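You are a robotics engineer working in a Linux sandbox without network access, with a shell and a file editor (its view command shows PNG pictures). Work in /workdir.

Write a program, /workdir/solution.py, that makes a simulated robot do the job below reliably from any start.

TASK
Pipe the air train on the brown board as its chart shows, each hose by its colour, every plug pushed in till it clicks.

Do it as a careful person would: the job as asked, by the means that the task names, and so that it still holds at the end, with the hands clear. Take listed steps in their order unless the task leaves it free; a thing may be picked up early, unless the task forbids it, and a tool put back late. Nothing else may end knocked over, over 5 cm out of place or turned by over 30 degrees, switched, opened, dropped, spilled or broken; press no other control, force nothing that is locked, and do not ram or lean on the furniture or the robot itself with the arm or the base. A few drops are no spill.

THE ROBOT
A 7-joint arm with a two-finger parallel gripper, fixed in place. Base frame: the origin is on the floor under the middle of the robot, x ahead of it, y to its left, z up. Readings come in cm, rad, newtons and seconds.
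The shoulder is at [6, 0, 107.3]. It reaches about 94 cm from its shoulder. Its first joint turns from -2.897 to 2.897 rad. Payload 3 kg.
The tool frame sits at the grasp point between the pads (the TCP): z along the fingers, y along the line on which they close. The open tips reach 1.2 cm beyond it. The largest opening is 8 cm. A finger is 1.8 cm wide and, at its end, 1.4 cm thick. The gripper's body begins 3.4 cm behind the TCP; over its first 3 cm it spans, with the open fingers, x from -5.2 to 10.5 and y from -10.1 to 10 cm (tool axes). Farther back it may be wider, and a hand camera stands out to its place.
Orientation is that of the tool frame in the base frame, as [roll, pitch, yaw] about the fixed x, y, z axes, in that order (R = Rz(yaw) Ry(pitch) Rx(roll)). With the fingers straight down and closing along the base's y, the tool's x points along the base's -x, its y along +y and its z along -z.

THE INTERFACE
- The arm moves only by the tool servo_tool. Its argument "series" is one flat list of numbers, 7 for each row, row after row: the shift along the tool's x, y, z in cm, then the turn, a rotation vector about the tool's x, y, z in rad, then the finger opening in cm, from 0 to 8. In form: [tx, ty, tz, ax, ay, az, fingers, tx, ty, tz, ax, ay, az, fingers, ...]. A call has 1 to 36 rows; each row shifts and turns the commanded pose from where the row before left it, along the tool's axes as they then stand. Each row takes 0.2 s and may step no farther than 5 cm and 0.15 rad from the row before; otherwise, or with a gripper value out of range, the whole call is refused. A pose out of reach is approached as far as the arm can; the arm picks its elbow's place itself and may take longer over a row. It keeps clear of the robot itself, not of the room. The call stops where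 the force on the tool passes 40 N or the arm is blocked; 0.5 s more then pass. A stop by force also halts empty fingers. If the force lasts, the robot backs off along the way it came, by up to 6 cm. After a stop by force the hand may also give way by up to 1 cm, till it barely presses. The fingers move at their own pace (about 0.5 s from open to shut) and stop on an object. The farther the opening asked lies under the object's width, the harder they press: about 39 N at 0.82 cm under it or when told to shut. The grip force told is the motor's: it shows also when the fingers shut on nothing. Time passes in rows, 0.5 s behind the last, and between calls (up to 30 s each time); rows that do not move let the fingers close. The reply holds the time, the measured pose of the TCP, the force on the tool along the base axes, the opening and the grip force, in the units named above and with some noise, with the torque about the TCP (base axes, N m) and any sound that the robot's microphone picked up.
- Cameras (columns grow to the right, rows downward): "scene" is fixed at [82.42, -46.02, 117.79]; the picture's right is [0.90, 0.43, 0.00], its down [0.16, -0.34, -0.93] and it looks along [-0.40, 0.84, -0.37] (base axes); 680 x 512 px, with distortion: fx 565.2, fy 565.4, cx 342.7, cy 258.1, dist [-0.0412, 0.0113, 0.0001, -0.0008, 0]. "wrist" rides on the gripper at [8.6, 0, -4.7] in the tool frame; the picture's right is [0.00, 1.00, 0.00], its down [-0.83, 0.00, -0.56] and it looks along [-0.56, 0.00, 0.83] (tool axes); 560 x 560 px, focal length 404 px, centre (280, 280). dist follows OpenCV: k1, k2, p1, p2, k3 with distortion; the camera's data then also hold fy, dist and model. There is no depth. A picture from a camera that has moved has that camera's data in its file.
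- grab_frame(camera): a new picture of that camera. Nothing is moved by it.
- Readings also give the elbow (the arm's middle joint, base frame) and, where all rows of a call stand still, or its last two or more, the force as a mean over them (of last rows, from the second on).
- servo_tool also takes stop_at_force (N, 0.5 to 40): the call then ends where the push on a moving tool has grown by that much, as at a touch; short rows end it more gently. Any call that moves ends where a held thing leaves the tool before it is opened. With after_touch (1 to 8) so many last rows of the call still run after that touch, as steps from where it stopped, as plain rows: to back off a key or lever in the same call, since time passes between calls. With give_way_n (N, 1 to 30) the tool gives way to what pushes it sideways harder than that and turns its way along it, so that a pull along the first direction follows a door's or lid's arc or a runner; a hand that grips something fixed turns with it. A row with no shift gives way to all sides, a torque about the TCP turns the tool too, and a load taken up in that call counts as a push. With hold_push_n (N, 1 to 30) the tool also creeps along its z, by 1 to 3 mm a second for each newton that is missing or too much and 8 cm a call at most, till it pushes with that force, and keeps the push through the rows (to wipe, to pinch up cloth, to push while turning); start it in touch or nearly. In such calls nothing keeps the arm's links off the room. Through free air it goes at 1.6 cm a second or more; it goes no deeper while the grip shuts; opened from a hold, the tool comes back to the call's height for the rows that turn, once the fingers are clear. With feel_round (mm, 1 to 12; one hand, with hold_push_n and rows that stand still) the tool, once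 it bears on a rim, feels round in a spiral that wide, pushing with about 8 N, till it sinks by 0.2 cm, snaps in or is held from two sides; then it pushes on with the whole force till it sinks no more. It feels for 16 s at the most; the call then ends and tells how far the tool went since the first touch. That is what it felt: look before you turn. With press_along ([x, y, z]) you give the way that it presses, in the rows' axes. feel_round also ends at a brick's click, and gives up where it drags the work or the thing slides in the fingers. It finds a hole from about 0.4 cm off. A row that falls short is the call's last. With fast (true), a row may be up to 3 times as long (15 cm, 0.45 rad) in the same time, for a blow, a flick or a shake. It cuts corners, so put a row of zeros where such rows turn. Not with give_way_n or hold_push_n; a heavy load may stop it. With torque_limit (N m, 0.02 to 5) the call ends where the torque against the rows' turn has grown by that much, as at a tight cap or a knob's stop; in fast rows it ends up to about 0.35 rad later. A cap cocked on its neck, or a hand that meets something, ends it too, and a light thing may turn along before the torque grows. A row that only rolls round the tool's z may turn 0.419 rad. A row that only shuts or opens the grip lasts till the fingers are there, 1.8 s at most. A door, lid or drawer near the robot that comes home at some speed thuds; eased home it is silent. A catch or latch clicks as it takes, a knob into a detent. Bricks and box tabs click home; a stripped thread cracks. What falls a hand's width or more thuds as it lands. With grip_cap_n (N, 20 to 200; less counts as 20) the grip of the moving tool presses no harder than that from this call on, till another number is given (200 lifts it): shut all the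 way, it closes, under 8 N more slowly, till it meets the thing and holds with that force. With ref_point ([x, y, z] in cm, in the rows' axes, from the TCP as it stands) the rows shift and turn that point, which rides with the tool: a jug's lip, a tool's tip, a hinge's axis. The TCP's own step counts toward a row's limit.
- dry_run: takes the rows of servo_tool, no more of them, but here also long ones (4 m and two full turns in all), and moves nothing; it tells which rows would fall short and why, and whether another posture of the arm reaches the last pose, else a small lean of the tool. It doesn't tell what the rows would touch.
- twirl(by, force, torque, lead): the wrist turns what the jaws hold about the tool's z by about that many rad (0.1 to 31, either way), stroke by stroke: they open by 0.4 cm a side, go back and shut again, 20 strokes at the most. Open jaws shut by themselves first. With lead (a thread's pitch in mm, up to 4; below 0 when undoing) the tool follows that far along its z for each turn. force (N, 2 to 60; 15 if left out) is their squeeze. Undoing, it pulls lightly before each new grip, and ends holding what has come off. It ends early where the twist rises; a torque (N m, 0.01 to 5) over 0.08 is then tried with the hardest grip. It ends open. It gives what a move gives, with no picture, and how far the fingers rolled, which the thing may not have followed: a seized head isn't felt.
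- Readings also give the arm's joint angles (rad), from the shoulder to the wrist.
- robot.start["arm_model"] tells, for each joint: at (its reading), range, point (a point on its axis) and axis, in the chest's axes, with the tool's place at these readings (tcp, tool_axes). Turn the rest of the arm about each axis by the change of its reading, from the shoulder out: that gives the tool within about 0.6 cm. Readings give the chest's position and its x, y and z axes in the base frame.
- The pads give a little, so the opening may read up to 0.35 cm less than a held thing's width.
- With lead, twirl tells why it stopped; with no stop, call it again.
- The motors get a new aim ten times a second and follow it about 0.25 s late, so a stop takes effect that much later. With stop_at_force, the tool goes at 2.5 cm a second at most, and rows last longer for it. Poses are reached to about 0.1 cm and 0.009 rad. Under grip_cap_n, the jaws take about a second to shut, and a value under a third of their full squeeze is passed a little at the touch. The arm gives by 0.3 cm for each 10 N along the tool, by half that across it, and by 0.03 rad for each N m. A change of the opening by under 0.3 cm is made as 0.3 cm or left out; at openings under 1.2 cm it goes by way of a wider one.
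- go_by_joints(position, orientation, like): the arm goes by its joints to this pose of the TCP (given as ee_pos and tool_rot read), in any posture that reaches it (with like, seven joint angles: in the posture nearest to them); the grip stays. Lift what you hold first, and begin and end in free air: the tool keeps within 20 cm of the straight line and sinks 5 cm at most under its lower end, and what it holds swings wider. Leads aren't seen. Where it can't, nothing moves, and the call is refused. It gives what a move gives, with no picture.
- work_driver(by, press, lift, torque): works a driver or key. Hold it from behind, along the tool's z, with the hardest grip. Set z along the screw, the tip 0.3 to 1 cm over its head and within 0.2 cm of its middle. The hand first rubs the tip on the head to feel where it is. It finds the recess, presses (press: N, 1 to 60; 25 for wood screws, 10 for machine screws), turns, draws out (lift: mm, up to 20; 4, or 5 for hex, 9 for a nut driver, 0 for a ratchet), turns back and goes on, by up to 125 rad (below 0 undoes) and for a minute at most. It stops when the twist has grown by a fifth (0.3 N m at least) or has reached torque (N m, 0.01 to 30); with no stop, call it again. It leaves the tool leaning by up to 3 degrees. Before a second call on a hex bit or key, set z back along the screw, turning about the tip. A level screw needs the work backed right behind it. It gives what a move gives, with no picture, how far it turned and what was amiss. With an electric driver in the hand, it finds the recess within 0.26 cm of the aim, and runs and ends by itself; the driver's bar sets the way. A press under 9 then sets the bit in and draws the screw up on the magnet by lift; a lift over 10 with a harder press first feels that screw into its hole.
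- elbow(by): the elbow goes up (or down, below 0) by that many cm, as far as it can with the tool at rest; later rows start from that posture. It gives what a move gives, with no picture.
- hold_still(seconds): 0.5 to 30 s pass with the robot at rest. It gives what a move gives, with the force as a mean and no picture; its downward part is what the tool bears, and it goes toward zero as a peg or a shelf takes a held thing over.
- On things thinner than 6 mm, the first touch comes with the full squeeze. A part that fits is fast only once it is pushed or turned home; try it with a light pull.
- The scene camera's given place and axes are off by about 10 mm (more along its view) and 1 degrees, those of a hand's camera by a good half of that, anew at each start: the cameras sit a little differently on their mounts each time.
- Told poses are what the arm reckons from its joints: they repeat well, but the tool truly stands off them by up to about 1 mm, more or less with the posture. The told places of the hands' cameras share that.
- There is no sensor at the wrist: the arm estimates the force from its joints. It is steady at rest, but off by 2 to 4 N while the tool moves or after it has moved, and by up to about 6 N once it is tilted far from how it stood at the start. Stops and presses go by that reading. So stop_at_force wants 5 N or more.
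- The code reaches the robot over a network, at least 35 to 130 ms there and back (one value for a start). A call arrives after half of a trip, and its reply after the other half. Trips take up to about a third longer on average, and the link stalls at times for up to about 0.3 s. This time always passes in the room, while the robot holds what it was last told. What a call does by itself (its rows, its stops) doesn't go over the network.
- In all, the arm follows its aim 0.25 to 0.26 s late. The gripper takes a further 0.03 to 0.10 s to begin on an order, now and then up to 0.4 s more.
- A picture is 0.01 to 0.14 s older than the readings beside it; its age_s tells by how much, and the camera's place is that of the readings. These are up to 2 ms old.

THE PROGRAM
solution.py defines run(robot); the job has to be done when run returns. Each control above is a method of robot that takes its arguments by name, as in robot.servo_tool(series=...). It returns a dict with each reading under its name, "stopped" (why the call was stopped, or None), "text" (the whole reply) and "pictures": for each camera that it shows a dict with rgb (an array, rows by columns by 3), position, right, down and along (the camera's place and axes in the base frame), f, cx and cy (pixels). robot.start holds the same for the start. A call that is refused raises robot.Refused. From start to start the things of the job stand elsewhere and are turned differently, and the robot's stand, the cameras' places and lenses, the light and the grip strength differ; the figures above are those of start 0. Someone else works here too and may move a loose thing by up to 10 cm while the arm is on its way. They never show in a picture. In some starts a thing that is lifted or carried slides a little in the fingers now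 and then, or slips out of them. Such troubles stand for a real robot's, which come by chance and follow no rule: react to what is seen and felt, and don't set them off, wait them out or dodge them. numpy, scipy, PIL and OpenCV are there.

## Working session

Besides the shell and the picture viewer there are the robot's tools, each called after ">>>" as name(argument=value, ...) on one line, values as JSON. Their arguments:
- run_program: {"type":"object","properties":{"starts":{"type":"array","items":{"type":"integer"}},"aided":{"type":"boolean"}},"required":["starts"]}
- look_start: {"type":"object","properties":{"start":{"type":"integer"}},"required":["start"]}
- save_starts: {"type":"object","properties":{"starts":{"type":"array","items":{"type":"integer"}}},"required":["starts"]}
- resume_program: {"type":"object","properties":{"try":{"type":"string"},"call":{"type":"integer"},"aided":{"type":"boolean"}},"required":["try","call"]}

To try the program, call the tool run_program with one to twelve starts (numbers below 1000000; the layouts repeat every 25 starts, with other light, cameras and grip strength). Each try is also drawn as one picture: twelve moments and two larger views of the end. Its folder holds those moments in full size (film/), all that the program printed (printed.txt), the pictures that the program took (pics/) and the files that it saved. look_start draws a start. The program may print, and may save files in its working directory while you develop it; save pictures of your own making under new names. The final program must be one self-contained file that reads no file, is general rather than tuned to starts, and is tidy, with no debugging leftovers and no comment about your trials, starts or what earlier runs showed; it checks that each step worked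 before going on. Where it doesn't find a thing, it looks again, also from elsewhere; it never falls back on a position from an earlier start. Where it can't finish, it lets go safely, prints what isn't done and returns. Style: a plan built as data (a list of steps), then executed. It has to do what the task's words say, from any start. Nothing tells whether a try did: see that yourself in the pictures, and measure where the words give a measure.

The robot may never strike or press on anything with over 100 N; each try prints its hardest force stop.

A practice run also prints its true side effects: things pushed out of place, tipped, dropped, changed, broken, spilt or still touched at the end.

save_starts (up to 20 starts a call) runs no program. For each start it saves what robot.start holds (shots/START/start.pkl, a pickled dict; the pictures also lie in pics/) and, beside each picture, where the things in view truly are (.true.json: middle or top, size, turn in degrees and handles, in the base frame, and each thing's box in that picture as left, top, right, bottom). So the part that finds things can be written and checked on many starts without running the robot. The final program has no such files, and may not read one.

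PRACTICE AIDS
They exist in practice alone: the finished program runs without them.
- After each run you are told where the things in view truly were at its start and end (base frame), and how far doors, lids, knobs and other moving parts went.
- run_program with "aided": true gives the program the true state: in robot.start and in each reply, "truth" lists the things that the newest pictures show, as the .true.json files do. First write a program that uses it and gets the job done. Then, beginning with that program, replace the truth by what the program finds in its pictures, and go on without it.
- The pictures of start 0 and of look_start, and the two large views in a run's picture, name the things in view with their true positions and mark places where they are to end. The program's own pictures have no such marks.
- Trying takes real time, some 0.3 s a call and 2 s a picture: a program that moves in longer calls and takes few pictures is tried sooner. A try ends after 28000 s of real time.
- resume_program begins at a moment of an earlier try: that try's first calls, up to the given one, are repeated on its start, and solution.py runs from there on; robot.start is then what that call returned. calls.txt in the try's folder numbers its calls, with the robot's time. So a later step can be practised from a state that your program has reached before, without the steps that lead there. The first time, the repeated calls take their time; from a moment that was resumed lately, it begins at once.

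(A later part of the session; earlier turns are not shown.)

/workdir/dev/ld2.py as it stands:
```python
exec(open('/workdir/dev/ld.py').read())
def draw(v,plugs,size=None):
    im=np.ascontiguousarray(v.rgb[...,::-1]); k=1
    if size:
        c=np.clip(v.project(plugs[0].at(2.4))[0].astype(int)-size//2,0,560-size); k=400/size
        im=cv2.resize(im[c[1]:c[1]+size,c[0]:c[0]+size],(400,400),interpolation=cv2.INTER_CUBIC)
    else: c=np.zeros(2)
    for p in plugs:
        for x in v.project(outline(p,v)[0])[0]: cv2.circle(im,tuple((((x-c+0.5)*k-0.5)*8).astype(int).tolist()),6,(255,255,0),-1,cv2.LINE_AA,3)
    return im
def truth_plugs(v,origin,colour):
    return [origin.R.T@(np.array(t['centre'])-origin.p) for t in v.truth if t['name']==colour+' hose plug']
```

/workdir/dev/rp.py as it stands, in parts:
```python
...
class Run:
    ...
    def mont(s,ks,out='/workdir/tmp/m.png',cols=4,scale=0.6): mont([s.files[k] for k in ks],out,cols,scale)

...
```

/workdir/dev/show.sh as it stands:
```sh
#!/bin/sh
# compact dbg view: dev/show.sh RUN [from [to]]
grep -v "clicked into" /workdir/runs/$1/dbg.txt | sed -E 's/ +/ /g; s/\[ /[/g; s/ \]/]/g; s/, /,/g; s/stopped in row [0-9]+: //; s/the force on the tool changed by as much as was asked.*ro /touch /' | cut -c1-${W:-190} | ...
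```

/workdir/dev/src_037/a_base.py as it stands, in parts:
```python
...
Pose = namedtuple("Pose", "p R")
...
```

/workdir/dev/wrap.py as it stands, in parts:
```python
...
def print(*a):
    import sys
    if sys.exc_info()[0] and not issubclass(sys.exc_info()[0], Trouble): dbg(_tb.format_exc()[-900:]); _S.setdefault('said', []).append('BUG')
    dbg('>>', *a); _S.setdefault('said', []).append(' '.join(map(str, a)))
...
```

>>> run_program(starts=[211,217,219,206,300,301,302,303,304,305,307,310], aided=true)

```text
start 211: the program ran to its end; ended at 1013 s after 699 calls; force stops 0; side effects: none; picture: runs/039_start211/film.png
truly, at the start (base frame, cm): blue air hose middle [67.1, 16.5, 74.4]; blue hose plug middle [59.6, 7.3, 74.7], turned -57.0 degrees; blue hose plug middle [57.2, 11.5, 74.7], turned -59.0 degrees; red air hose middle [20.2, 43.7, 74.4]; red hose plug middle [29.8, 36.8, 74.7], turned 36.0 degrees; red hose plug middle [25.7, 34.1, 74.7], turned 35.0 degrees; yellow air hose middle [44.2, 21.6, 74.4]; yellow hose plug middle [33.3, 25.5, 74.7], turned -125.0 degrees; yellow hose plug middle [36.2, 29.5, 74.7], turned -131.0 degrees; green air hose middle [81.5, 16.2, 74.4]; green hose plug middle [74.2, 6.9, 74.7], turned -56.0 degrees; green hose plug middle [71.7, 11.0, 74.7], turned -57.0 degrees; black air hose middle [18.0, 62.4, 77.0]; black hose plug middle [4.1, 61.9, 74.7], turned -52.0 degrees; air train chart middle [59.6, 53.0, 87.3], turned -61.0 degrees
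truly, at the end (base frame, cm): blue air hose middle [36.3, 44.2, 96.1]; blue hose plug middle [40.4, 38.2, 86.1], turned 93.0 degrees; blue hose plug middle [31.7, 47.0, 84.6], turned 85.0 degrees; red air hose middle [43.6, 37.3, 94.5]; red hose plug middle [34.4, 44.2, 84.6], turned 3.0 degrees; red hose plug middle [49.9, 28.8, 86.1], turned -43.0 degrees; yellow air hose middle [48.4, 31.7, 95.9]; yellow hose plug middle [52.6, 26.0, 86.1], turned 91.0 degrees; yellow hose plug middle [43.8, 34.8, 84.1], turned 95.0 degrees; green air hose middle [51.8, 27.4, 94.2]; green hose plug middle [57.3, 21.3, 84.1], turned 93.0 degrees; green hose plug middle [46.5, 32.1, 84.1], turned 78.0 degrees; black air hose middle [30.5, 49.1, 92.9]; black hose plug middle [37.7, 40.9, 86.1], turned 48.0 degrees
all nine plugs are in

start 217: the program ran to its end; ended at 969 s after 648 calls; force stops 0; side effects: none; picture: runs/039_start217/film.png
truly, at the start (base frame, cm): blue air hose middle [59.1, 18.6, 74.4]; blue hose plug middle [52.9, 8.5, 74.7], turned -50.0 degrees; blue hose plug middle [50.5, 11.8, 74.7], turned -47.0 degrees; red air hose middle [20.3, 46.2, 74.4]; red hose plug middle [28.2, 37.0, 74.7], turned 5.0 degrees; red hose plug middle [23.4, 36.2, 74.7], turned 10.0 degrees; yellow air hose middle [44.0, 16.3, 74.4]; yellow hose plug middle [34.4, 22.1, 74.7], turned -142.0 degrees; yellow hose plug middle [38.2, 25.1, 74.7], turned -138.0 degrees; green air hose middle [68.7, 13.3, 74.4]; green hose plug middle [67.2, 1.5, 74.7], turned -26.0 degrees; green hose plug middle [62.9, 3.8, 74.7], turned -27.0 degrees; black air hose middle [15.8, 65.5, 76.9]; black hose plug middle [2.5, 64.4, 74.7], turned -56.0 degrees
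truly, at the end (base frame, cm): blue air hose middle [32.3, 47.9, 94.7]; blue hose plug middle [36.9, 41.7, 86.1], turned 62.0 degrees; blue hose plug middle [28.2, 50.4, 84.6], turned -48.0 degrees; red air hose middle [38.6, 42.0, 94.7]; red hose plug middle [46.4, 32.3, 86.1], turned 92.0 degrees; red hose plug middle [30.9, 47.8, 84.6], turned 94.0 degrees; yellow air hose middle [44.4, 34.7, 95.6]; yellow hose plug middle [49.1, 29.6, 86.1], turned 94.0 degrees; yellow hose plug middle [40.3, 38.3, 84.1], turned 96.0 degrees; green air hose middle [48.3, 30.7, 94.8]; green hose plug middle [53.8, 24.8, 84.1], turned 95.0 degrees; green hose plug middle [43.0, 35.6, 84.1], turned 89.0 degrees; black air hose middle [29.5, 52.8, 91.7]; black hose plug middle [34.2, 44.4, 86.1], turned 51.0 degrees
all nine plugs are in

start 219: the program ran to its end; ended at 923 s after 651 calls; force stops 0; side effects: none; picture: runs/039_start219/film.png
truly, at the start (base frame, cm): blue air hose middle [65.1, -52.8, 74.4]; blue hose plug middle [56.1, -45.3, 74.7], turned 144.0 degrees; blue hose plug middle [58.2, -44.6, 74.7], turned -136.0 degrees; red air hose middle [55.2, 2.0, 74.4]; red hose plug middle [54.7, -9.9, 74.7], turned -20.0 degrees; red hose plug middle [50.2, -8.0, 74.7], turned -22.0 degrees; yellow air hose middle [55.6, -29.7, 74.4]; yellow hose plug middle [51.9, -18.5, 74.7], turned -180.0 degrees; yellow hose plug middle [56.8, -18.7, 74.7], turned 179.0 degrees; green air hose middle [59.6, -53.5, 75.0]; green hose plug middle [51.3, -61.0, 74.9], turned 51.0 degrees; green hose plug middle [50.2, -58.5, 74.8], turned -128.0 degrees; black air hose middle [67.6, 18.8, 76.9]; black hose plug middle [56.8, 26.1, 74.7], turned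 -109.0 degrees
truly, at the end (base frame, cm): blue air hose middle [67.8, -3.7, 93.9]; blue hose plug middle [65.6, -11.5, 86.1], turned 42.0 degrees; blue hose plug middle [65.6, 0.8, 84.6], turned -178.0 degrees; red air hose middle [66.9, -13.9, 94.9]; red hose plug middle [65.6, -25.0, 86.1], turned -41.0 degrees; red hose plug middle [65.6, -3.0, 84.6], turned -46.0 degrees; yellow air hose middle [66.9, -21.7, 95.7]; yellow hose plug middle [65.6, -28.8, 86.1], turned 43.0 degrees; yellow hose plug middle [65.6, -16.4, 84.1], turned 50.0 degrees; green air hose middle [64.5, -27.8, 93.5]; green hose plug middle [65.6, -35.4, 84.1], turned 179.0 degrees; green hose plug middle [65.6, -20.3, 84.1], turned -137.0 degrees; black air hose middle [68.0, 2.5, 91.9]; black hose plug middle [65.6, -7.8, 86.1], turned 5.0 degrees
pipe the green hose: the open hand stopped short of its grasp | all nine plugs are in

start 206: the program ran to its end; ended at 2213 s after 1598 calls; force stops 1, the hardest at 40 N; side effects: at yellow a on the floor; at yellow b on the floor; picture: runs/039_start206/film.png
truly, at the start (base frame, cm): blue air hose middle [75.1, 15.5, 74.4]; blue hose plug middle [72.6, 4.6, 74.8], turned -95.0 degrees; blue hose plug middle [68.2, 6.4, 74.8], turned -101.0 degrees; red air hose middle [31.5, 33.8, 74.4]; red hose plug middle [40.8, 26.4, 74.7], turned 34.0 degrees; red hose plug middle [36.6, 23.9, 74.7], turned 32.0 degrees; yellow air hose middle [62.5, 7.6, 74.4]; yellow hose plug middle [53.1, 13.1, 74.7], turned -122.0 degrees; yellow hose plug middle [56.0, 17.1, 74.7], turned 116.0 degrees; green air hose middle [79.1, 7.6, 74.4]; green hose plug middle [80.1, -4.2, 74.7], turned -14.0 degrees; green hose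 plug middle [75.4, -2.8, 74.7], turned -13.0 degrees; black air hose middle [30.1, 56.8, 76.9]; black hose plug middle [18.0, 52.1, 74.7], turned -56.0 degrees; air train chart middle [58.4, 57.4, 87.3], turned -46.0 degrees
truly, at the end (base frame, cm): blue air hose middle [45.7, 38.8, 95.6]; blue hose plug middle [42.3, 43.4, 84.6], turned -8.0 degrees; blue hose plug middle [51.0, 34.7, 86.1], turned -4.0 degrees; red air hose middle [54.5, 34.6, 94.5]; red hose plug middle [60.5, 25.2, 86.1], turned 95.0 degrees; red hose plug middle [45.0, 40.7, 84.6], turned 62.0 degrees; yellow hose plug middle [33.9, 6.9, 1.0], turned 28.0 degrees; green air hose middle [62.1, 22.9, 94.3]; green hose plug middle [57.2, 28.6, 84.1], turned 106.0 degrees; green hose plug middle [67.9, 17.8, 84.1], turned 92.0 degrees; black air hose middle [39.7, 44.5, 92.8]; black hose plug middle [48.3, 37.4, 86.1], turned 50.0 degrees
he yellow hose: the yellow hose is no longer where it was | check the yellow hose: the yellow hose is no longer where it was | check the yellow hose: the yellow hose is no longer where it was | check the yellow hose: the yellow hose is not to be seen | not done: yellow in FOAM OUT, yellow in TRAP IN

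start 300: the program ran to its end; ended at 974 s after 694 calls; force stops 0; side effects: none; picture: runs/039_start300/film.png
truly, at the start (base frame, cm): blue air hose middle [80.5, 24.2, 74.5]; blue hose plug middle [71.1, 16.7, 74.8], turned 25.0 degrees; blue hose plug middle [69.5, 22.2, 74.7], turned -93.0 degrees; red air hose middle [25.3, 37.2, 74.4]; red hose plug middle [35.7, 31.5, 74.7], turned 43.0 degrees; red hose plug middle [32.0, 28.3, 74.7], turned 42.0 degrees; yellow air hose middle [50.7, 21.1, 74.4]; yellow hose plug middle [39.4, 24.6, 74.7], turned -125.0 degrees; yellow hose plug middle [42.4, 28.4, 74.7], turned -127.0 degrees; green air hose middle [73.0, 17.6, 75.2]; green hose plug middle [72.5, 6.1, 74.8], turned -1.0 degrees; green hose plug middle [68.9, 8.0, 74.9], turned -17.0 degrees; black air hose middle [23.8, 64.0, 76.9]; black hose plug middle [12.1, 59.5, 74.7], turned -55.0 degrees
truly, at the end (base frame, cm): blue air hose middle [39.4, 47.3, 96.2]; blue hose plug middle [44.0, 41.7, 86.1], turned 94.0 degrees; blue hose plug middle [35.2, 50.5, 84.6], turned 95.0 degrees; red air hose middle [46.8, 41.5, 94.7]; red hose plug middle [53.5, 32.2, 86.1], turned 98.0 degrees; red hose plug middle [37.9, 47.8, 84.6], turned 81.0 degrees; yellow air hose middle [51.1, 34.8, 95.9]; yellow hose plug middle [56.1, 29.6, 86.1], turned 91.0 degrees; yellow hose plug middle [47.4, 38.3, 84.1], turned 100.0 degrees; green air hose middle [55.5, 31.5, 94.2]; green hose plug middle [60.9, 24.8, 84.1], turned 163.0 degrees; green hose plug middle [50.0, 35.6, 84.1], turned 74.0 degrees; black air hose middle [34.1, 52.7, 92.6]; black hose plug middle [41.3, 44.4, 86.1], turned 50.0 degrees
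all nine plugs are in

start 301: the program ran to its end; ended at 941 s after 637 calls; force stops 0; side effects: none; picture: runs/039_start301/film.png
truly, at the start (base frame, cm): blue air hose middle [69.4, 10.8, 74.4]; blue hose plug middle [61.3, 1.9, 74.7], turned -63.0 degrees; blue hose plug middle [59.4, 6.4, 74.7], turned -59.0 degrees; red air hose middle [20.3, 52.0, 74.4]; red hose plug middle [29.2, 44.2, 74.7], turned 31.0 degrees; red hose plug middle [24.9, 41.9, 74.7], turned 30.0 degrees; yellow air hose middle [45.7, 27.4, 74.4]; yellow hose plug middle [34.9, 30.9, 74.7], turned -118.0 degrees; yellow hose plug middle [37.3, 35.1, 74.7], turned -129.0 degrees; green air hose middle [71.6, 14.2, 74.9]; green hose plug middle [69.9, 2.1, 74.8], turned 69.0 degrees; green hose plug middle [64.1, 5.9, 74.8], turned 61.0 degrees; black air hose middle [21.0, 64.0, 76.9]; black hose plug middle [7.5, 59.9, 74.7], turned -56.0 degrees
truly, at the end (base frame, cm): blue air hose middle [39.4, 47.4, 96.2]; blue hose plug middle [44.0, 41.7, 86.1], turned 92.0 degrees; blue hose plug middle [35.2, 50.5, 84.6], turned 92.0 degrees; red air hose middle [47.4, 41.4, 94.0]; red hose plug middle [37.9, 47.8, 84.6], turned -14.0 degrees; red hose plug middle [53.4, 32.3, 86.1], turned -5.0 degrees; yellow air hose middle [52.6, 35.4, 95.8]; yellow hose plug middle [56.1, 29.6, 86.1], turned 95.0 degrees; yellow hose plug middle [47.4, 38.3, 84.1], turned 96.0 degrees; green air hose middle [56.0, 31.9, 94.4]; green hose plug middle [60.9, 24.8, 84.1], turned 95.0 degrees; green hose plug middle [50.0, 35.6, 84.1], turned 77.0 degrees; black air hose middle [33.5, 52.5, 93.0]; black hose plug middle [41.2, 44.4, 86.1], turned 47.0 degrees
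all nine plugs are in

start 302: the program ran to its end; ended at 876 s after 624 calls; force stops 0; side effects: none; picture: runs/039_start302/film.png
truly, at the start (base frame, cm): blue air hose middle [84.5, 12.9, 74.4]; blue hose plug middle [74.7, 6.1, 74.7], turned -93.0 degrees; blue hose plug middle [73.5, 10.9, 74.7], turned -73.0 degrees; red air hose middle [29.4, 37.3, 74.4]; red hose plug middle [39.1, 30.6, 74.7], turned 37.0 degrees; red hose plug middle [35.1, 27.8, 74.7], turned 36.0 degrees; yellow air hose middle [52.2, 18.8, 74.4]; yellow hose plug middle [40.6, 21.1, 74.7], turned -120.0 degrees; yellow hose plug middle [43.2, 25.2, 74.7], turned -121.0 degrees; green air hose middle [73.9, 7.6, 75.2]; green hose plug middle [69.1, -1.9, 74.7], turned -41.0 degrees; green hose plug middle [65.0, 0.5, 74.7], turned -28.0 degrees; black air hose middle [29.3, 58.9, 77.0]; black hose plug middle [15.4, 59.0, 74.7], turned -58.0 degrees
truly, at the end (base frame, cm): blue air hose middle [47.1, 41.7, 94.0]; blue hose plug middle [51.0, 34.7, 86.1], turned 77.0 degrees; blue hose plug middle [42.3, 43.4, 84.6], turned -112.0 degrees; red air hose middle [54.1, 34.1, 94.4]; red hose plug middle [45.0, 40.7, 84.6], turned -11.0 degrees; red hose plug middle [60.5, 25.2, 86.1], turned -11.0 degrees; yellow air hose middle [58.2, 27.8, 95.9]; yellow hose plug middle [63.2, 22.5, 86.1], turned 95.0 degrees; yellow hose plug middle [54.5, 31.2, 84.1], turned 101.0 degrees; green air hose middle [61.9, 22.2, 93.3]; green hose plug middle [57.2, 28.5, 84.1], turned 4.0 degrees; green hose plug middle [67.9, 17.8, 84.1], turned 43.0 degrees; black air hose middle [44.6, 45.3, 90.9]; black hose plug middle [48.3, 37.3, 86.1], turned 51.0 degrees
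all nine plugs are in

start 303: the program ran to its end; ended at 892 s after 615 calls; force stops 0; side effects: none; picture: runs/039_start303/film.png
truly, at the start (base frame, cm): blue air hose middle [65.6, 38.8, 74.4]; blue hose plug middle [62.1, 27.5, 74.7], turned -35.0 degrees; blue hose plug middle [58.3, 30.4, 74.7], turned -37.0 degrees; red air hose middle [14.6, 56.4, 74.4]; red hose plug middle [25.5, 51.7, 74.7], turned 49.0 degrees; red hose plug middle [22.2, 48.2, 74.7], turned 48.0 degrees; yellow air hose middle [41.3, 31.8, 74.4]; yellow hose plug middle [31.4, 38.4, 74.7], turned -142.0 degrees; yellow hose plug middle [35.4, 41.2, 74.7], turned -143.0 degrees; green air hose middle [65.7, 25.7, 74.4]; green hose plug middle [59.7, 15.5, 74.7], turned -49.0 degrees; green hose plug middle [56.6, 19.3, 74.7], turned -50.0 degrees; black air hose middle [14.8, 77.1, 76.9]; black hose plug middle [2.7, 70.7, 74.7], turned -57.0 degrees
truly, at the end (base frame, cm): blue air hose middle [31.7, 60.8, 96.2]; blue hose plug middle [36.9, 55.9, 86.1], turned 92.0 degrees; blue hose plug middle [28.1, 64.6, 84.6], turned 88.0 degrees; red air hose middle [39.0, 55.3, 95.0]; red hose plug middle [46.4, 46.4, 86.1], turned 93.0 degrees; red hose plug middle [30.8, 61.9, 84.6], turned 82.0 degrees; yellow air hose middle [44.0, 49.0, 95.9]; yellow hose plug middle [49.1, 43.7, 86.1], turned 93.0 degrees; yellow hose plug middle [40.3, 52.5, 84.1], turned 98.0 degrees; green air hose middle [48.3, 44.8, 94.8]; green hose plug middle [53.8, 39.0, 84.1], turned 94.0 degrees; green hose plug middle [43.0, 49.7, 84.1], turned 91.0 degrees; black air hose middle [23.8, 65.1, 92.2]; black hose plug middle [34.2, 58.6, 86.1], turned 47.0 degrees
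all nine plugs are in

start 304: the program ran to its end; ended at 1004 s after 694 calls; force stops 0; side effects: none; picture: runs/039_start304/film.png
truly, at the start (base frame, cm): blue air hose middle [66.5, 9.2, 74.6]; blue hose plug middle [56.6, 2.5, 74.8], turned -49.0 degrees; blue hose plug middle [55.7, 7.5, 74.8], turned -68.0 degrees; red air hose middle [21.4, 43.4, 74.4]; red hose plug middle [28.2, 33.5, 74.7], turned 5.0 degrees; red hose plug middle [23.4, 32.7, 74.7], turned 10.0 degrees; yellow air hose middle [44.5, 21.1, 74.4]; yellow hose plug middle [33.5, 25.2, 74.7], turned -129.0 degrees; yellow hose plug middle [36.5, 29.0, 74.7], turned -133.0 degrees; green air hose middle [70.6, 2.4, 75.0]; green hose plug middle [68.4, -8.6, 75.0], turned 154.0 degrees; green hose plug middle [66.6, -7.6, 74.8], turned 159.0 degrees; black air hose middle [18.2, 59.2, 76.9]; black hose plug middle [5.2, 53.3, 74.7], turned -68.0 degrees
truly, at the end (base frame, cm): blue air hose middle [36.0, 44.7, 94.6]; blue hose plug middle [40.4, 38.2, 86.1], turned 90.0 degrees; blue hose plug middle [31.7, 46.9, 84.6], turned 27.0 degrees; red air hose middle [44.0, 38.2, 93.8]; red hose plug middle [34.4, 44.2, 84.6], turned -20.0 degrees; red hose plug middle [49.9, 28.7, 86.1], turned -2.0 degrees; yellow air hose middle [48.5, 31.9, 95.8]; yellow hose plug middle [52.6, 26.0, 86.1], turned 94.0 degrees; yellow hose plug middle [43.8, 34.8, 84.1], turned 93.0 degrees; green air hose middle [53.0, 27.9, 94.5]; green hose plug middle [46.5, 32.1, 84.1], turned -97.0 degrees; green hose plug middle [57.3, 21.3, 84.1], turned -59.0 degrees; black air hose middle [26.0, 46.5, 89.9]; black hose plug middle [37.7, 40.9, 86.1], turned 48.0 degrees
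all nine plugs are in

start 305: the program ran to its end; ended at 828 s after 588 calls; force stops 0; side effects: none; picture: runs/039_start305/film.png
truly, at the start (base frame, cm): blue air hose middle [78.7, 26.3, 74.4]; blue hose plug middle [75.9, 14.7, 74.7], turned -32.0 degrees; blue hose plug middle [71.9, 17.5, 74.7], turned -33.0 degrees; red air hose middle [31.1, 41.6, 74.4]; red hose plug middle [40.3, 34.1, 74.7], turned 33.0 degrees; red hose plug middle [36.1, 31.6, 74.7], turned 32.0 degrees; yellow air hose middle [53.4, 14.4, 74.4]; yellow hose plug middle [46.1, 23.7, 74.7], turned -163.0 degrees; yellow hose plug middle [50.7, 25.1, 74.7], turned -162.0 degrees; green air hose middle [84.4, 13.2, 74.4]; green hose plug middle [81.2, 1.8, 74.7], turned -34.0 degrees; green hose plug middle [77.3, 4.7, 74.7], turned -35.0 degrees; black air hose middle [29.4, 65.0, 76.9]; black hose plug middle [15.2, 63.6, 74.7], turned -67.0 degrees
truly, at the end (base frame, cm): blue air hose middle [46.5, 47.3, 96.2]; blue hose plug middle [51.0, 41.7, 86.1], turned 92.0 degrees; blue hose plug middle [42.3, 50.5, 84.6], turned 91.0 degrees; red air hose middle [54.4, 41.1, 94.3]; red hose plug middle [45.0, 47.8, 84.6], turned -13.0 degrees; red hose plug middle [60.5, 32.3, 86.1], turned -9.0 degrees; yellow air hose middle [58.1, 34.9, 95.9]; yellow hose plug middle [63.2, 29.6, 86.1], turned 95.0 degrees; yellow hose plug middle [54.4, 38.3, 84.1], turned 95.0 degrees; green air hose middle [62.6, 31.2, 94.2]; green hose plug middle [67.9, 24.8, 84.1], turned 95.0 degrees; green hose plug middle [57.1, 35.6, 84.1], turned 88.0 degrees; black air hose middle [40.8, 52.7, 92.8]; black hose plug middle [48.3, 44.4, 86.1], turned 49.0 degrees
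all nine plugs are in

start 307: the program ran to its end; ended at 1036 s after 689 calls; force stops 0; side effects: none; picture: runs/039_start307/film.png
truly, at the start (base frame, cm): blue air hose middle [80.5, 16.8, 74.6]; blue hose plug middle [71.3, 9.3, 74.8], turned 28.0 degrees; blue hose plug middle [70.0, 13.6, 74.8], turned 29.0 degrees; red air hose middle [28.3, 45.0, 74.4]; red hose plug middle [35.8, 35.5, 74.7], turned 3.0 degrees; red hose plug middle [31.0, 34.9, 74.7], turned 8.0 degrees; yellow air hose middle [45.5, 18.4, 74.4]; yellow hose plug middle [35.9, 25.4, 74.7], turned -145.0 degrees; yellow hose plug middle [40.0, 28.1, 74.7], turned -145.0 degrees; green air hose middle [77.5, 12.0, 74.7]; green hose plug middle [77.3, 0.2, 74.8], turned -11.0 degrees; green hose plug middle [72.4, 2.0, 74.8], turned -17.0 degrees; black air hose middle [24.3, 60.5, 77.0]; black hose plug middle [10.2, 56.8, 74.7], turned -59.0 degrees
truly, at the end (base frame, cm): blue air hose middle [43.2, 43.1, 96.2]; blue hose plug middle [38.8, 46.9, 84.6], turned 178.0 degrees; blue hose plug middle [47.5, 38.2, 86.1], turned -178.0 degrees; red air hose middle [49.4, 37.7, 95.0]; red hose plug middle [57.0, 28.7, 86.1], turned 94.0 degrees; red hose plug middle [41.4, 44.3, 84.6], turned 79.0 degrees; yellow air hose middle [54.5, 31.3, 95.9]; yellow hose plug middle [59.7, 26.0, 86.1], turned 92.0 degrees; yellow hose plug middle [50.9, 34.8, 84.1], turned 94.0 degrees; green air hose middle [59.0, 27.4, 94.7]; green hose plug middle [64.4, 21.3, 84.1], turned 86.0 degrees; green hose plug middle [53.6, 32.1, 84.1], turned 71.0 degrees; black air hose middle [37.6, 49.4, 92.8]; black hose plug middle [44.8, 40.9, 86.1], turned 49.0 degrees
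all nine plugs are in

start 310: the program ran to its end; ended at 1065 s after 696 calls; force stops 0; side effects: none; picture: runs/039_start310/film.png
truly, at the start (base frame, cm): blue air hose middle [69.2, 18.7, 74.4]; blue hose plug middle [61.9, 9.4, 74.7], turned -57.0 degrees; blue hose plug middle [59.4, 13.6, 74.8], turned -158.0 degrees; red air hose middle [21.3, 40.1, 74.4]; red hose plug middle [31.3, 33.8, 74.7], turned 40.0 degrees; red hose plug middle [27.4, 30.8, 74.7], turned 39.0 degrees; yellow air hose middle [51.2, 14.7, 74.4]; yellow hose plug middle [40.7, 17.6, 74.7], turned -108.0 degrees; yellow hose plug middle [42.5, 22.2, 74.7], turned -149.0 degrees; green air hose middle [66.5, 7.6, 74.4]; green hose plug middle [61.5, -3.2, 74.7], turned -44.0 degrees; green hose plug middle [58.1, 0.3, 74.7], turned -45.0 degrees; black air hose middle [18.7, 60.8, 76.9]; black hose plug middle [4.9, 57.9, 74.7], turned -66.0 degrees
truly, at the end (base frame, cm): blue air hose middle [35.5, 43.5, 96.2]; blue hose plug middle [40.4, 38.2, 86.1], turned 95.0 degrees; blue hose plug middle [31.7, 46.9, 84.6], turned 81.0 degrees; red air hose middle [43.5, 37.3, 94.4]; red hose plug middle [34.4, 44.2, 84.6], turned -6.0 degrees; red hose plug middle [49.9, 28.7, 86.1], turned -31.0 degrees; yellow air hose middle [48.2, 31.7, 94.7]; yellow hose plug middle [43.9, 34.8, 84.1], turned 54.0 degrees; yellow hose plug middle [52.6, 26.0, 86.1], turned 45.0 degrees; green air hose middle [51.7, 27.2, 94.1]; green hose plug middle [57.3, 21.3, 84.1], turned 94.0 degrees; green hose plug middle [46.5, 32.1, 84.1], turned 76.0 degrees; black air hose middle [30.0, 49.0, 92.9]; black hose plug middle [37.7, 40.9, 86.1], turned 48.0 degrees
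all nine plugs are in
```

```bash
cd /workdir; grep -h "again" runs/039*/dbg.txt | cut -c1-250; W=230 dev/show.sh 039_start206 | grep -v refused | grep -v '^ ' | head -40
```

```text
[1677 #1194 v236] again FLOW IN 0.05, FLOW OUT 0.05, DRYER IN 0.02, DRYER OUT 0.07, TRAP IN SKIPPED, TRAP OUT 0.07, FOAM IN 0.03, FOAM OUT SKIPPED, METER IN 0.03
[ 913 #620 v93] again FLOW IN 0.03, FLOW OUT 0.05, DRYER IN 0.02, DRYER OUT 0.05, TRAP IN 0.05, TRAP OUT 0.06, FOAM IN 0.08, FOAM OUT 0.04, METER IN 0.03
[ 859 #573 v87] again FLOW IN 0.02, FLOW OUT 0.03, DRYER IN 0.04, DRYER OUT 0.02, TRAP IN 0.04, TRAP OUT 0.03, FOAM IN 0.04, FOAM OUT 0.02, METER IN 0.02
[ 842 #592 v98] again FLOW IN 0.02, FLOW OUT 0.03, DRYER IN 0.03, DRYER OUT 0.02, TRAP IN 0.05, TRAP OUT 0.06, FOAM IN 0.06, FOAM OUT 0.13, METER IN 0.01
[ 884 #625 v94] again FLOW IN 0.03, FLOW OUT 0.02, DRYER IN 0.02, DRYER OUT 0.05, TRAP IN 0.10, TRAP OUT 0.11, FOAM IN 0.07, FOAM OUT 0.02, METER IN 0.03
[ 848 #565 v83] again FLOW IN 0.03, FLOW OUT 0.04, DRYER IN 0.06, DRYER OUT 0.05, TRAP IN 0.14, TRAP OUT 0.03, FOAM IN 0.06, FOAM OUT 0.07, METER IN 0.03
[ 790 #561 v90] again FLOW IN 0.04, FLOW OUT 0.08, DRYER IN 0.05, DRYER OUT 0.06, TRAP IN 0.07, TRAP OUT 0.04, FOAM IN 0.13, FOAM OUT 0.04, METER IN 0.03
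[ 824 #559 v88] again FLOW IN 0.04, FLOW OUT 0.03, DRYER IN 0.02, DRYER OUT 0.02, TRAP IN 0.06, TRAP OUT 0.07, FOAM IN 0.10, FOAM OUT 0.03, METER IN 0.04
[ 884 #608 v94] again FLOW IN 0.03, FLOW OUT 0.05, DRYER IN 0.02, DRYER OUT 0.07, TRAP IN 0.05, TRAP OUT 0.06, FOAM IN 0.06, FOAM OUT 0.04, METER IN 0.02
[ 763 #534 v84] again FLOW IN 0.03, FLOW OUT 0.07, DRYER IN 0.03, DRYER OUT 0.07, TRAP IN 0.06, TRAP OUT 0.09, FOAM IN 0.05, FOAM OUT 0.02, METER IN 0.02
[ 967 #633 v94] again FLOW IN 0.02, FLOW OUT 0.14, DRYER IN 0.02, DRYER OUT 0.04, TRAP IN 0.01, TRAP OUT 0.04, FOAM IN 0.04, FOAM OUT 0.01, METER IN 0.01
[ 959 #621 v93] again FLOW IN 0.03, FLOW OUT 0.05, DRYER IN 0.02, DRYER OUT 0.05, TRAP IN 0.12, TRAP OUT 0.10, FOAM IN 0.13, FOAM OUT 0.03, METER IN 0.02
[32 #29 v9] board [42.43 43.33 74.06] shoulder [5.03 -56.38 33.24] mount [0.45 0.38 -0.31]
[60 #53 v17] survey {'red': [(True,38),(True,38)],'yellow': [(True,38),(True,38)],'green': [(True,38),(True,38)],'blue': [(True,38),(True,38)],'black': [(True,38)]} set()
[86 #64 v20] located red [17,18,19] (([11.0,-13.1,0.7],[1.0,-0.08,-0.01]),38,[-6.5,-5.5]) (([9.8,-17.8,0.7],[1.0,-0.07,-0.04]),38,[5.9,-6.9]) err [0.1,0.1]
[86 #64 v20] pick [10.98 -13.12 0.69] way [-0. 0.11 -0.99] skew -8 slant 45 3.4 room 0.6 hose 0.90 FOAM IN 50 [-6.54 0. -5.54] 1s
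[113 #85 v23] held change [0.02 -0.07 -0.28] th 45.0>45.9 (47.6) sharp 36 w 1.4
[126 #94 v24] into FOAM IN depths [0.15 0.43 1.37] off [0.15 0.01]
[149 #111 v27] located red [24,25,26] (([22.2,-4.5,5.5],[0.14,0.24,-0.96]),18,np.False_) err [0.3]
[149 #111 v27] pick [22.19 -4.52 5.51] way [-0.37 0.91 0.17] skew 0 slant 45 3.4 room 0.8 hose 0.31 FLOW OUT -10 0s
[184 #137 v31] into FLOW OUT depths [0.41 1.36] off [0. -0.01]
[198 #149 v34] located yellow [31,32,33] (([28.4,-8.8,0.8],[-0.96,-0.28,-0.04]),38,[8.0,-10.9]) (([29.2,-13.6,0.8],[-0.95,-0.3,-0.03]),38,[0.8,-4.0]) err [0.3,0.3]
[198 #149 v34] MOVE arc 9 [39.7 -8.56 0.32] z [-0.41 0.09 -0.91] by [8.74 -7.55 -0.] turn -24 top 6 3s
[241 #175 v38] located yellow [35,36,37] (([38.6,-10.5,0.8],[-0.97,0.25,-0.06]),38,[7.3,-9.5]) err [0.4] truth [[38.5,-12.1,0.6],[38.4,-10.3,0.6]]
[241 #175 v38] MOVE arc -2.0999999999999996 [38.91 -10.56 0.85] z [-0.68 0.17 -0.72] by [2.74 1.51 -0.] turn -6 top 6 5s
[260 #183 v39] ! servo_tool [] touch [-0.3,0.7,5.4] w 2.73
[261 #183 v39] >> pipe the yellow hose: the open hand stopped short of its grasp
[275 #195 v42] located yellow [39,40,41] (([38.7,-10.4,1.0],[-0.97,0.25,-0.07]),38,[7.4,-9.4]) (([38.6,-12.1,0.9],[-0.9,0.43,-0.07]),38,[1.6,-4.0]) err [0.5,0.4] truth [[38.4,-12.1,0.6],[38.4,-10.3,0.6]]
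[275 #195 v42] MOVE arc 10 [49.27 -16.15 0.32] z [0. 0. -1.] by [-39.07 1.15 0.78] turn -135 top 35 6s
[344 #239 v46] located yellow [43,44,45] (([22.5,-14.1,0.5],[0.92,0.39,0.03]),38,[7.5,-9.3]) (([21.2,-12.9,0.6],[0.98,0.19,0.02]),38,[1.8,-4.2]) err [0.2,0.2]
[344 #239 v46] MOVE arc 10 [10.5 -15.71 0.32] z [0. 0. -1.] by [-0.3 0.71 0.78] turn 7 top 35 5s
[392 #268 v50] located yellow [47,48,49] (([19.2,-15.9,0.9],[0.99,-0.01,0.16]),38,[0.3,-7.1]) (([20.6,-16.3,0.8],[1.0,-0.01,-0.01]),38,[3.9,-5.5]) err [1.3,0.3] truth [[20.4,-16.4,0.6],[22.0,-14.0,0.8]]
[392 #268 v50] pick [20.58 -16.3 0.78] way [-0.01 0.1 -0.99] skew 0 slant 45 3.4 room 1.4 hose 0.91 TRAP IN 10 [3.95 0. -5.46] 1s
[412 #280 v51] ! servo_tool ['heard: thud'] the force on the tool passed its limit at 40 N (the readings are from after the stop); the c [0.2,-1.6,4.1] w 1.38
[415 #282 v52] >> pipe the yellow hose: the yellow plug doesn't sit right in the fingers
[419 #286 v52] ! go_by_joints ['heard: thud,thud'] [0.9,-4.6,1.9] w 7.99
[578 #407 v85] >> pipe the yellow hose: the yellow hose is not to be seen
[700 #503 v112] >> pipe the yellow hose: the yellow hose is not to be seen
[796 #579 v133] located yellow [130,131,132] (([18.7,-2.7,4.4],[-0.46,0.43,-0.77]),35,np.False_) err [82.8] truth [[20.8,-34.8,-73.0],[19.8,-31.9,-73.1]]
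[796 #579 v133] MOVE arc 18 [22.65 -11.16 21.11] z [-0.16 0.88 0.46] by [-26.72 1.01 -19.43] turn 83 top 29 4s
[813 #587 v134] >> pipe the yellow hose: the yellow hose is no longer where it was
[859 #622 v143] located yellow [140,141,142] (None,13,None) err [] truth [[20.8,-34.8,-73.0],[19.8,-31.8,-73.1]]
[859 #622 v143] >> pipe the yellow hose: the hand can't bring the yellow hose to a better place
[981 #715 v170] located yellow [167,168,169] (None,21,None) err [] truth [[20.9,-34.9,-73.0],[19.8,-31.8,-73.1]]
[981 #715 v170] MOVE arc 19 [28.15 -4.3 9.] z [-0.03 0.98 -0.2] by [15.88 -5.55 -7.08] turn -107 top 30 3s
[1000 #727 v171] >> pipe the yellow hose: the fingers closed to 0.00 cm
[1020 #743 v174] located green [171,172,173] (([60.4,-6.9,0.7],[0.63,-0.77,-0.04]),38,[-6.1,-5.7]) (([56.1,-9.2,0.8],[0.62,-0.78,0.01]),38,[5.7,-6.4]) err [0.2,0.3]
[1020 #743 v174] pick [60.38 -6.86 0.73] way [-0.11 -0.03 -0.99] skew 0 slant 40 3.4 room 2.0 hose 1.66 METER IN 50 [-6.11 0. -5.66] 1s
[1056 #770 v178] into METER IN depths [0.23 0.48 1.45] off [0.17 -0.01]
[1071 #783 v181] located green [178,179,180] (([31.0,-3.3,4.5],[0.18,0.19,-0.96]),38,np.False_) err [0.2]
[1071 #783 v181] RESEAT [31.02 -3.26 4.49] ('METER IN',array([-0.17,0.98,0.]),array([-5.76,-2.3 ,-5.61]),'METER IN','50',array([33.6 ,-5.59,4.49])) 1s
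[1082 #789 v181] ! servo_tool ['heard: pop'] [-1.5,0.8,1.4] w 1.43
```

```bash
cd /workdir; cat > tmp/k19.py <<'EOF'
exec(open('/workdir/dev/rp.py').read())
R=Run('039_start206')
for k in range(31,56):
    x=R.log['views'][k]; o=Pose(*x['origin'])
    print(k,np.array(x['tool'][0]).round(1),[(o.R.T@(np.array(t['centre'])-o.p)).round(1).tolist() for t in x['truth'] or [] if t['name']=='yellow hose plug'])
R.mont([31,34,35,38,39,42,43,46,47,50,51,52],cols=4,scale=0.62)
EOF
python tmp/k19.py; sed -n 274,290p runs/039_start206/calls.txt; grep -A8 "392 #268" runs/039_start206/dbg.txt | cut -c1-400 | tail -8
```

```text
31 [ 36.1 -16.2  24.8] [[29.0, -13.7, 0.6], [28.2, -8.9, 0.6]]
32 [ 30.9 -18.6  23.5] [[29.0, -13.7, 0.6], [28.2, -8.9, 0.6]]
33 [ 41.3 -18.7  23.5] [[29.0, -13.7, 0.6], [28.2, -8.9, 0.6]]
34 [39.8 -8.7  7.5] [[29.0, -13.7, 0.6], [28.2, -8.9, 0.6]]
35 [ 43.9 -22.7  24.7] [[38.5, -12.1, 0.6], [38.4, -10.3, 0.6]]
36 [ 38.8 -25.2  23.5] [[38.5, -12.1, 0.6], [38.4, -10.3, 0.6]]
37 [ 49.1 -25.3  23.5] [[38.5, -12.1, 0.6], [38.4, -10.3, 0.6]]
38 [ 38.5 -10.5   7.6] [[38.5, -12.1, 0.6], [38.4, -10.3, 0.6]]
39 [ 44.7 -19.9  24.8] [[38.4, -12.1, 0.6], [38.4, -10.3, 0.6]]
40 [ 39.6 -22.3  23.6] [[38.4, -12.1, 0.6], [38.4, -10.3, 0.6]]
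41 [ 50.  -22.4  23.6] [[38.4, -12.1, 0.6], [38.4, -10.3, 0.6]]
42 [ 49.4 -16.3   7.3] [[38.4, -12.1, 0.6], [38.4, -10.3, 0.6]]
43 [ 13.8 -17.5  25.6] [[21.0, -12.9, 0.6], [22.3, -14.2, 0.6]]
44 [  8.7 -20.   24.3] [[21.0, -12.9, 0.6], [22.3, -14.2, 0.6]]
45 [ 19.  -20.1  24.3] [[21.0, -12.9, 0.6], [22.3, -14.2, 0.6]]
46 [ 10.5 -15.9   7.3] [[21.0, -12.9, 0.6], [22.3, -14.2, 0.6]]
47 [ 13.7 -17.7  25.4] [[20.4, -16.4, 0.6], [22.0, -14.0, 0.8]]
48 [  8.5 -20.2  24.2] [[20.4, -16.4, 0.6], [22.0, -14.0, 0.8]]
49 [ 18.8 -20.3  24.2] [[20.4, -16.4, 0.6], [22.0, -14.0, 0.8]]
50 [ 19.7 -17.1   7.8] [[20.4, -16.4, 0.6], [22.0, -14.0, 0.8]]
51 [ 19.6 -16.4   2.2] [[23.4, -20.9, 0.8], [22.8, -15.8, 0.8]]
52 [ 12.8 -19.8  25. ] [[20.5, -34.6, -73.0], [19.9, -31.9, -73.1]]
53 [  7.5 -22.3  23.7] [[20.5, -34.6, -73.0], [19.9, -31.9, -73.1]]
54 [ 17.9 -22.4  23.7] [[20.5, -34.6, -73.0], [19.9, -31.9, -73.1]]
55 [ 17.4 -12.7  33.6] [[20.5, -34.7, -73.0], [19.9, -31.9, -73.1]]
274 405.4 s go_by_joints
275 406.8 s go_by_joints
276 408.0 s hold_still
277 408.1 s grab_frame
278 410.6 s servo_tool
279 412.2 s servo_tool
280 413.7 s servo_tool
281 414.9 s hold_still
282 414.9 s grab_frame
283 416.1 s servo_tool
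284 417.9 s servo_tool
285 418.9 s servo_tool
286 421.1 s go_by_joints
287 422.4 s go_by_joints
288 423.5 s hold_still
289 423.6 s grab_frame
290 425.6 s go_by_joints
[ 412 #280 v51]    ! servo_tool ['heard: thud'] stopped in row 1: the force on the tool passed its limit at 40 N (the readings are from after the stop); the c [0.2, -1.6, 4.1] w 1.38
[ 415 #282 v52] >> pipe the yellow hose: the yellow plug doesn't sit right in the fingers
[ 419 #286 v52]    ! go_by_joints ['heard: thud, thud']  [0.9, -4.6, 1.9] w 7.99
[ 578 #407 v85] >> pipe the yellow hose: the yellow hose is not to be seen
[ 700 #503 v112] >> pipe the yellow hose: the yellow hose is not to be seen
[ 796 #579 v133] located yellow [130, 131, 132] (([18.7, -2.7, 4.4], [-0.46, 0.43, -0.77]), 35, np.False_) err [82.8] truth [[20.8, -34.8, -73.0], [19.8, -31.9, -73.1]]
[ 796 #579 v133]  MOVE arc 18 [ 22.65 -11.16  21.11] z [-0.16  0.88  0.46] by [-26.72   1.01 -19.43] turn 83 top 29 4s
[ 813 #587 v134] >> pipe the yellow hose: the yellow hose is no longer where it was
```

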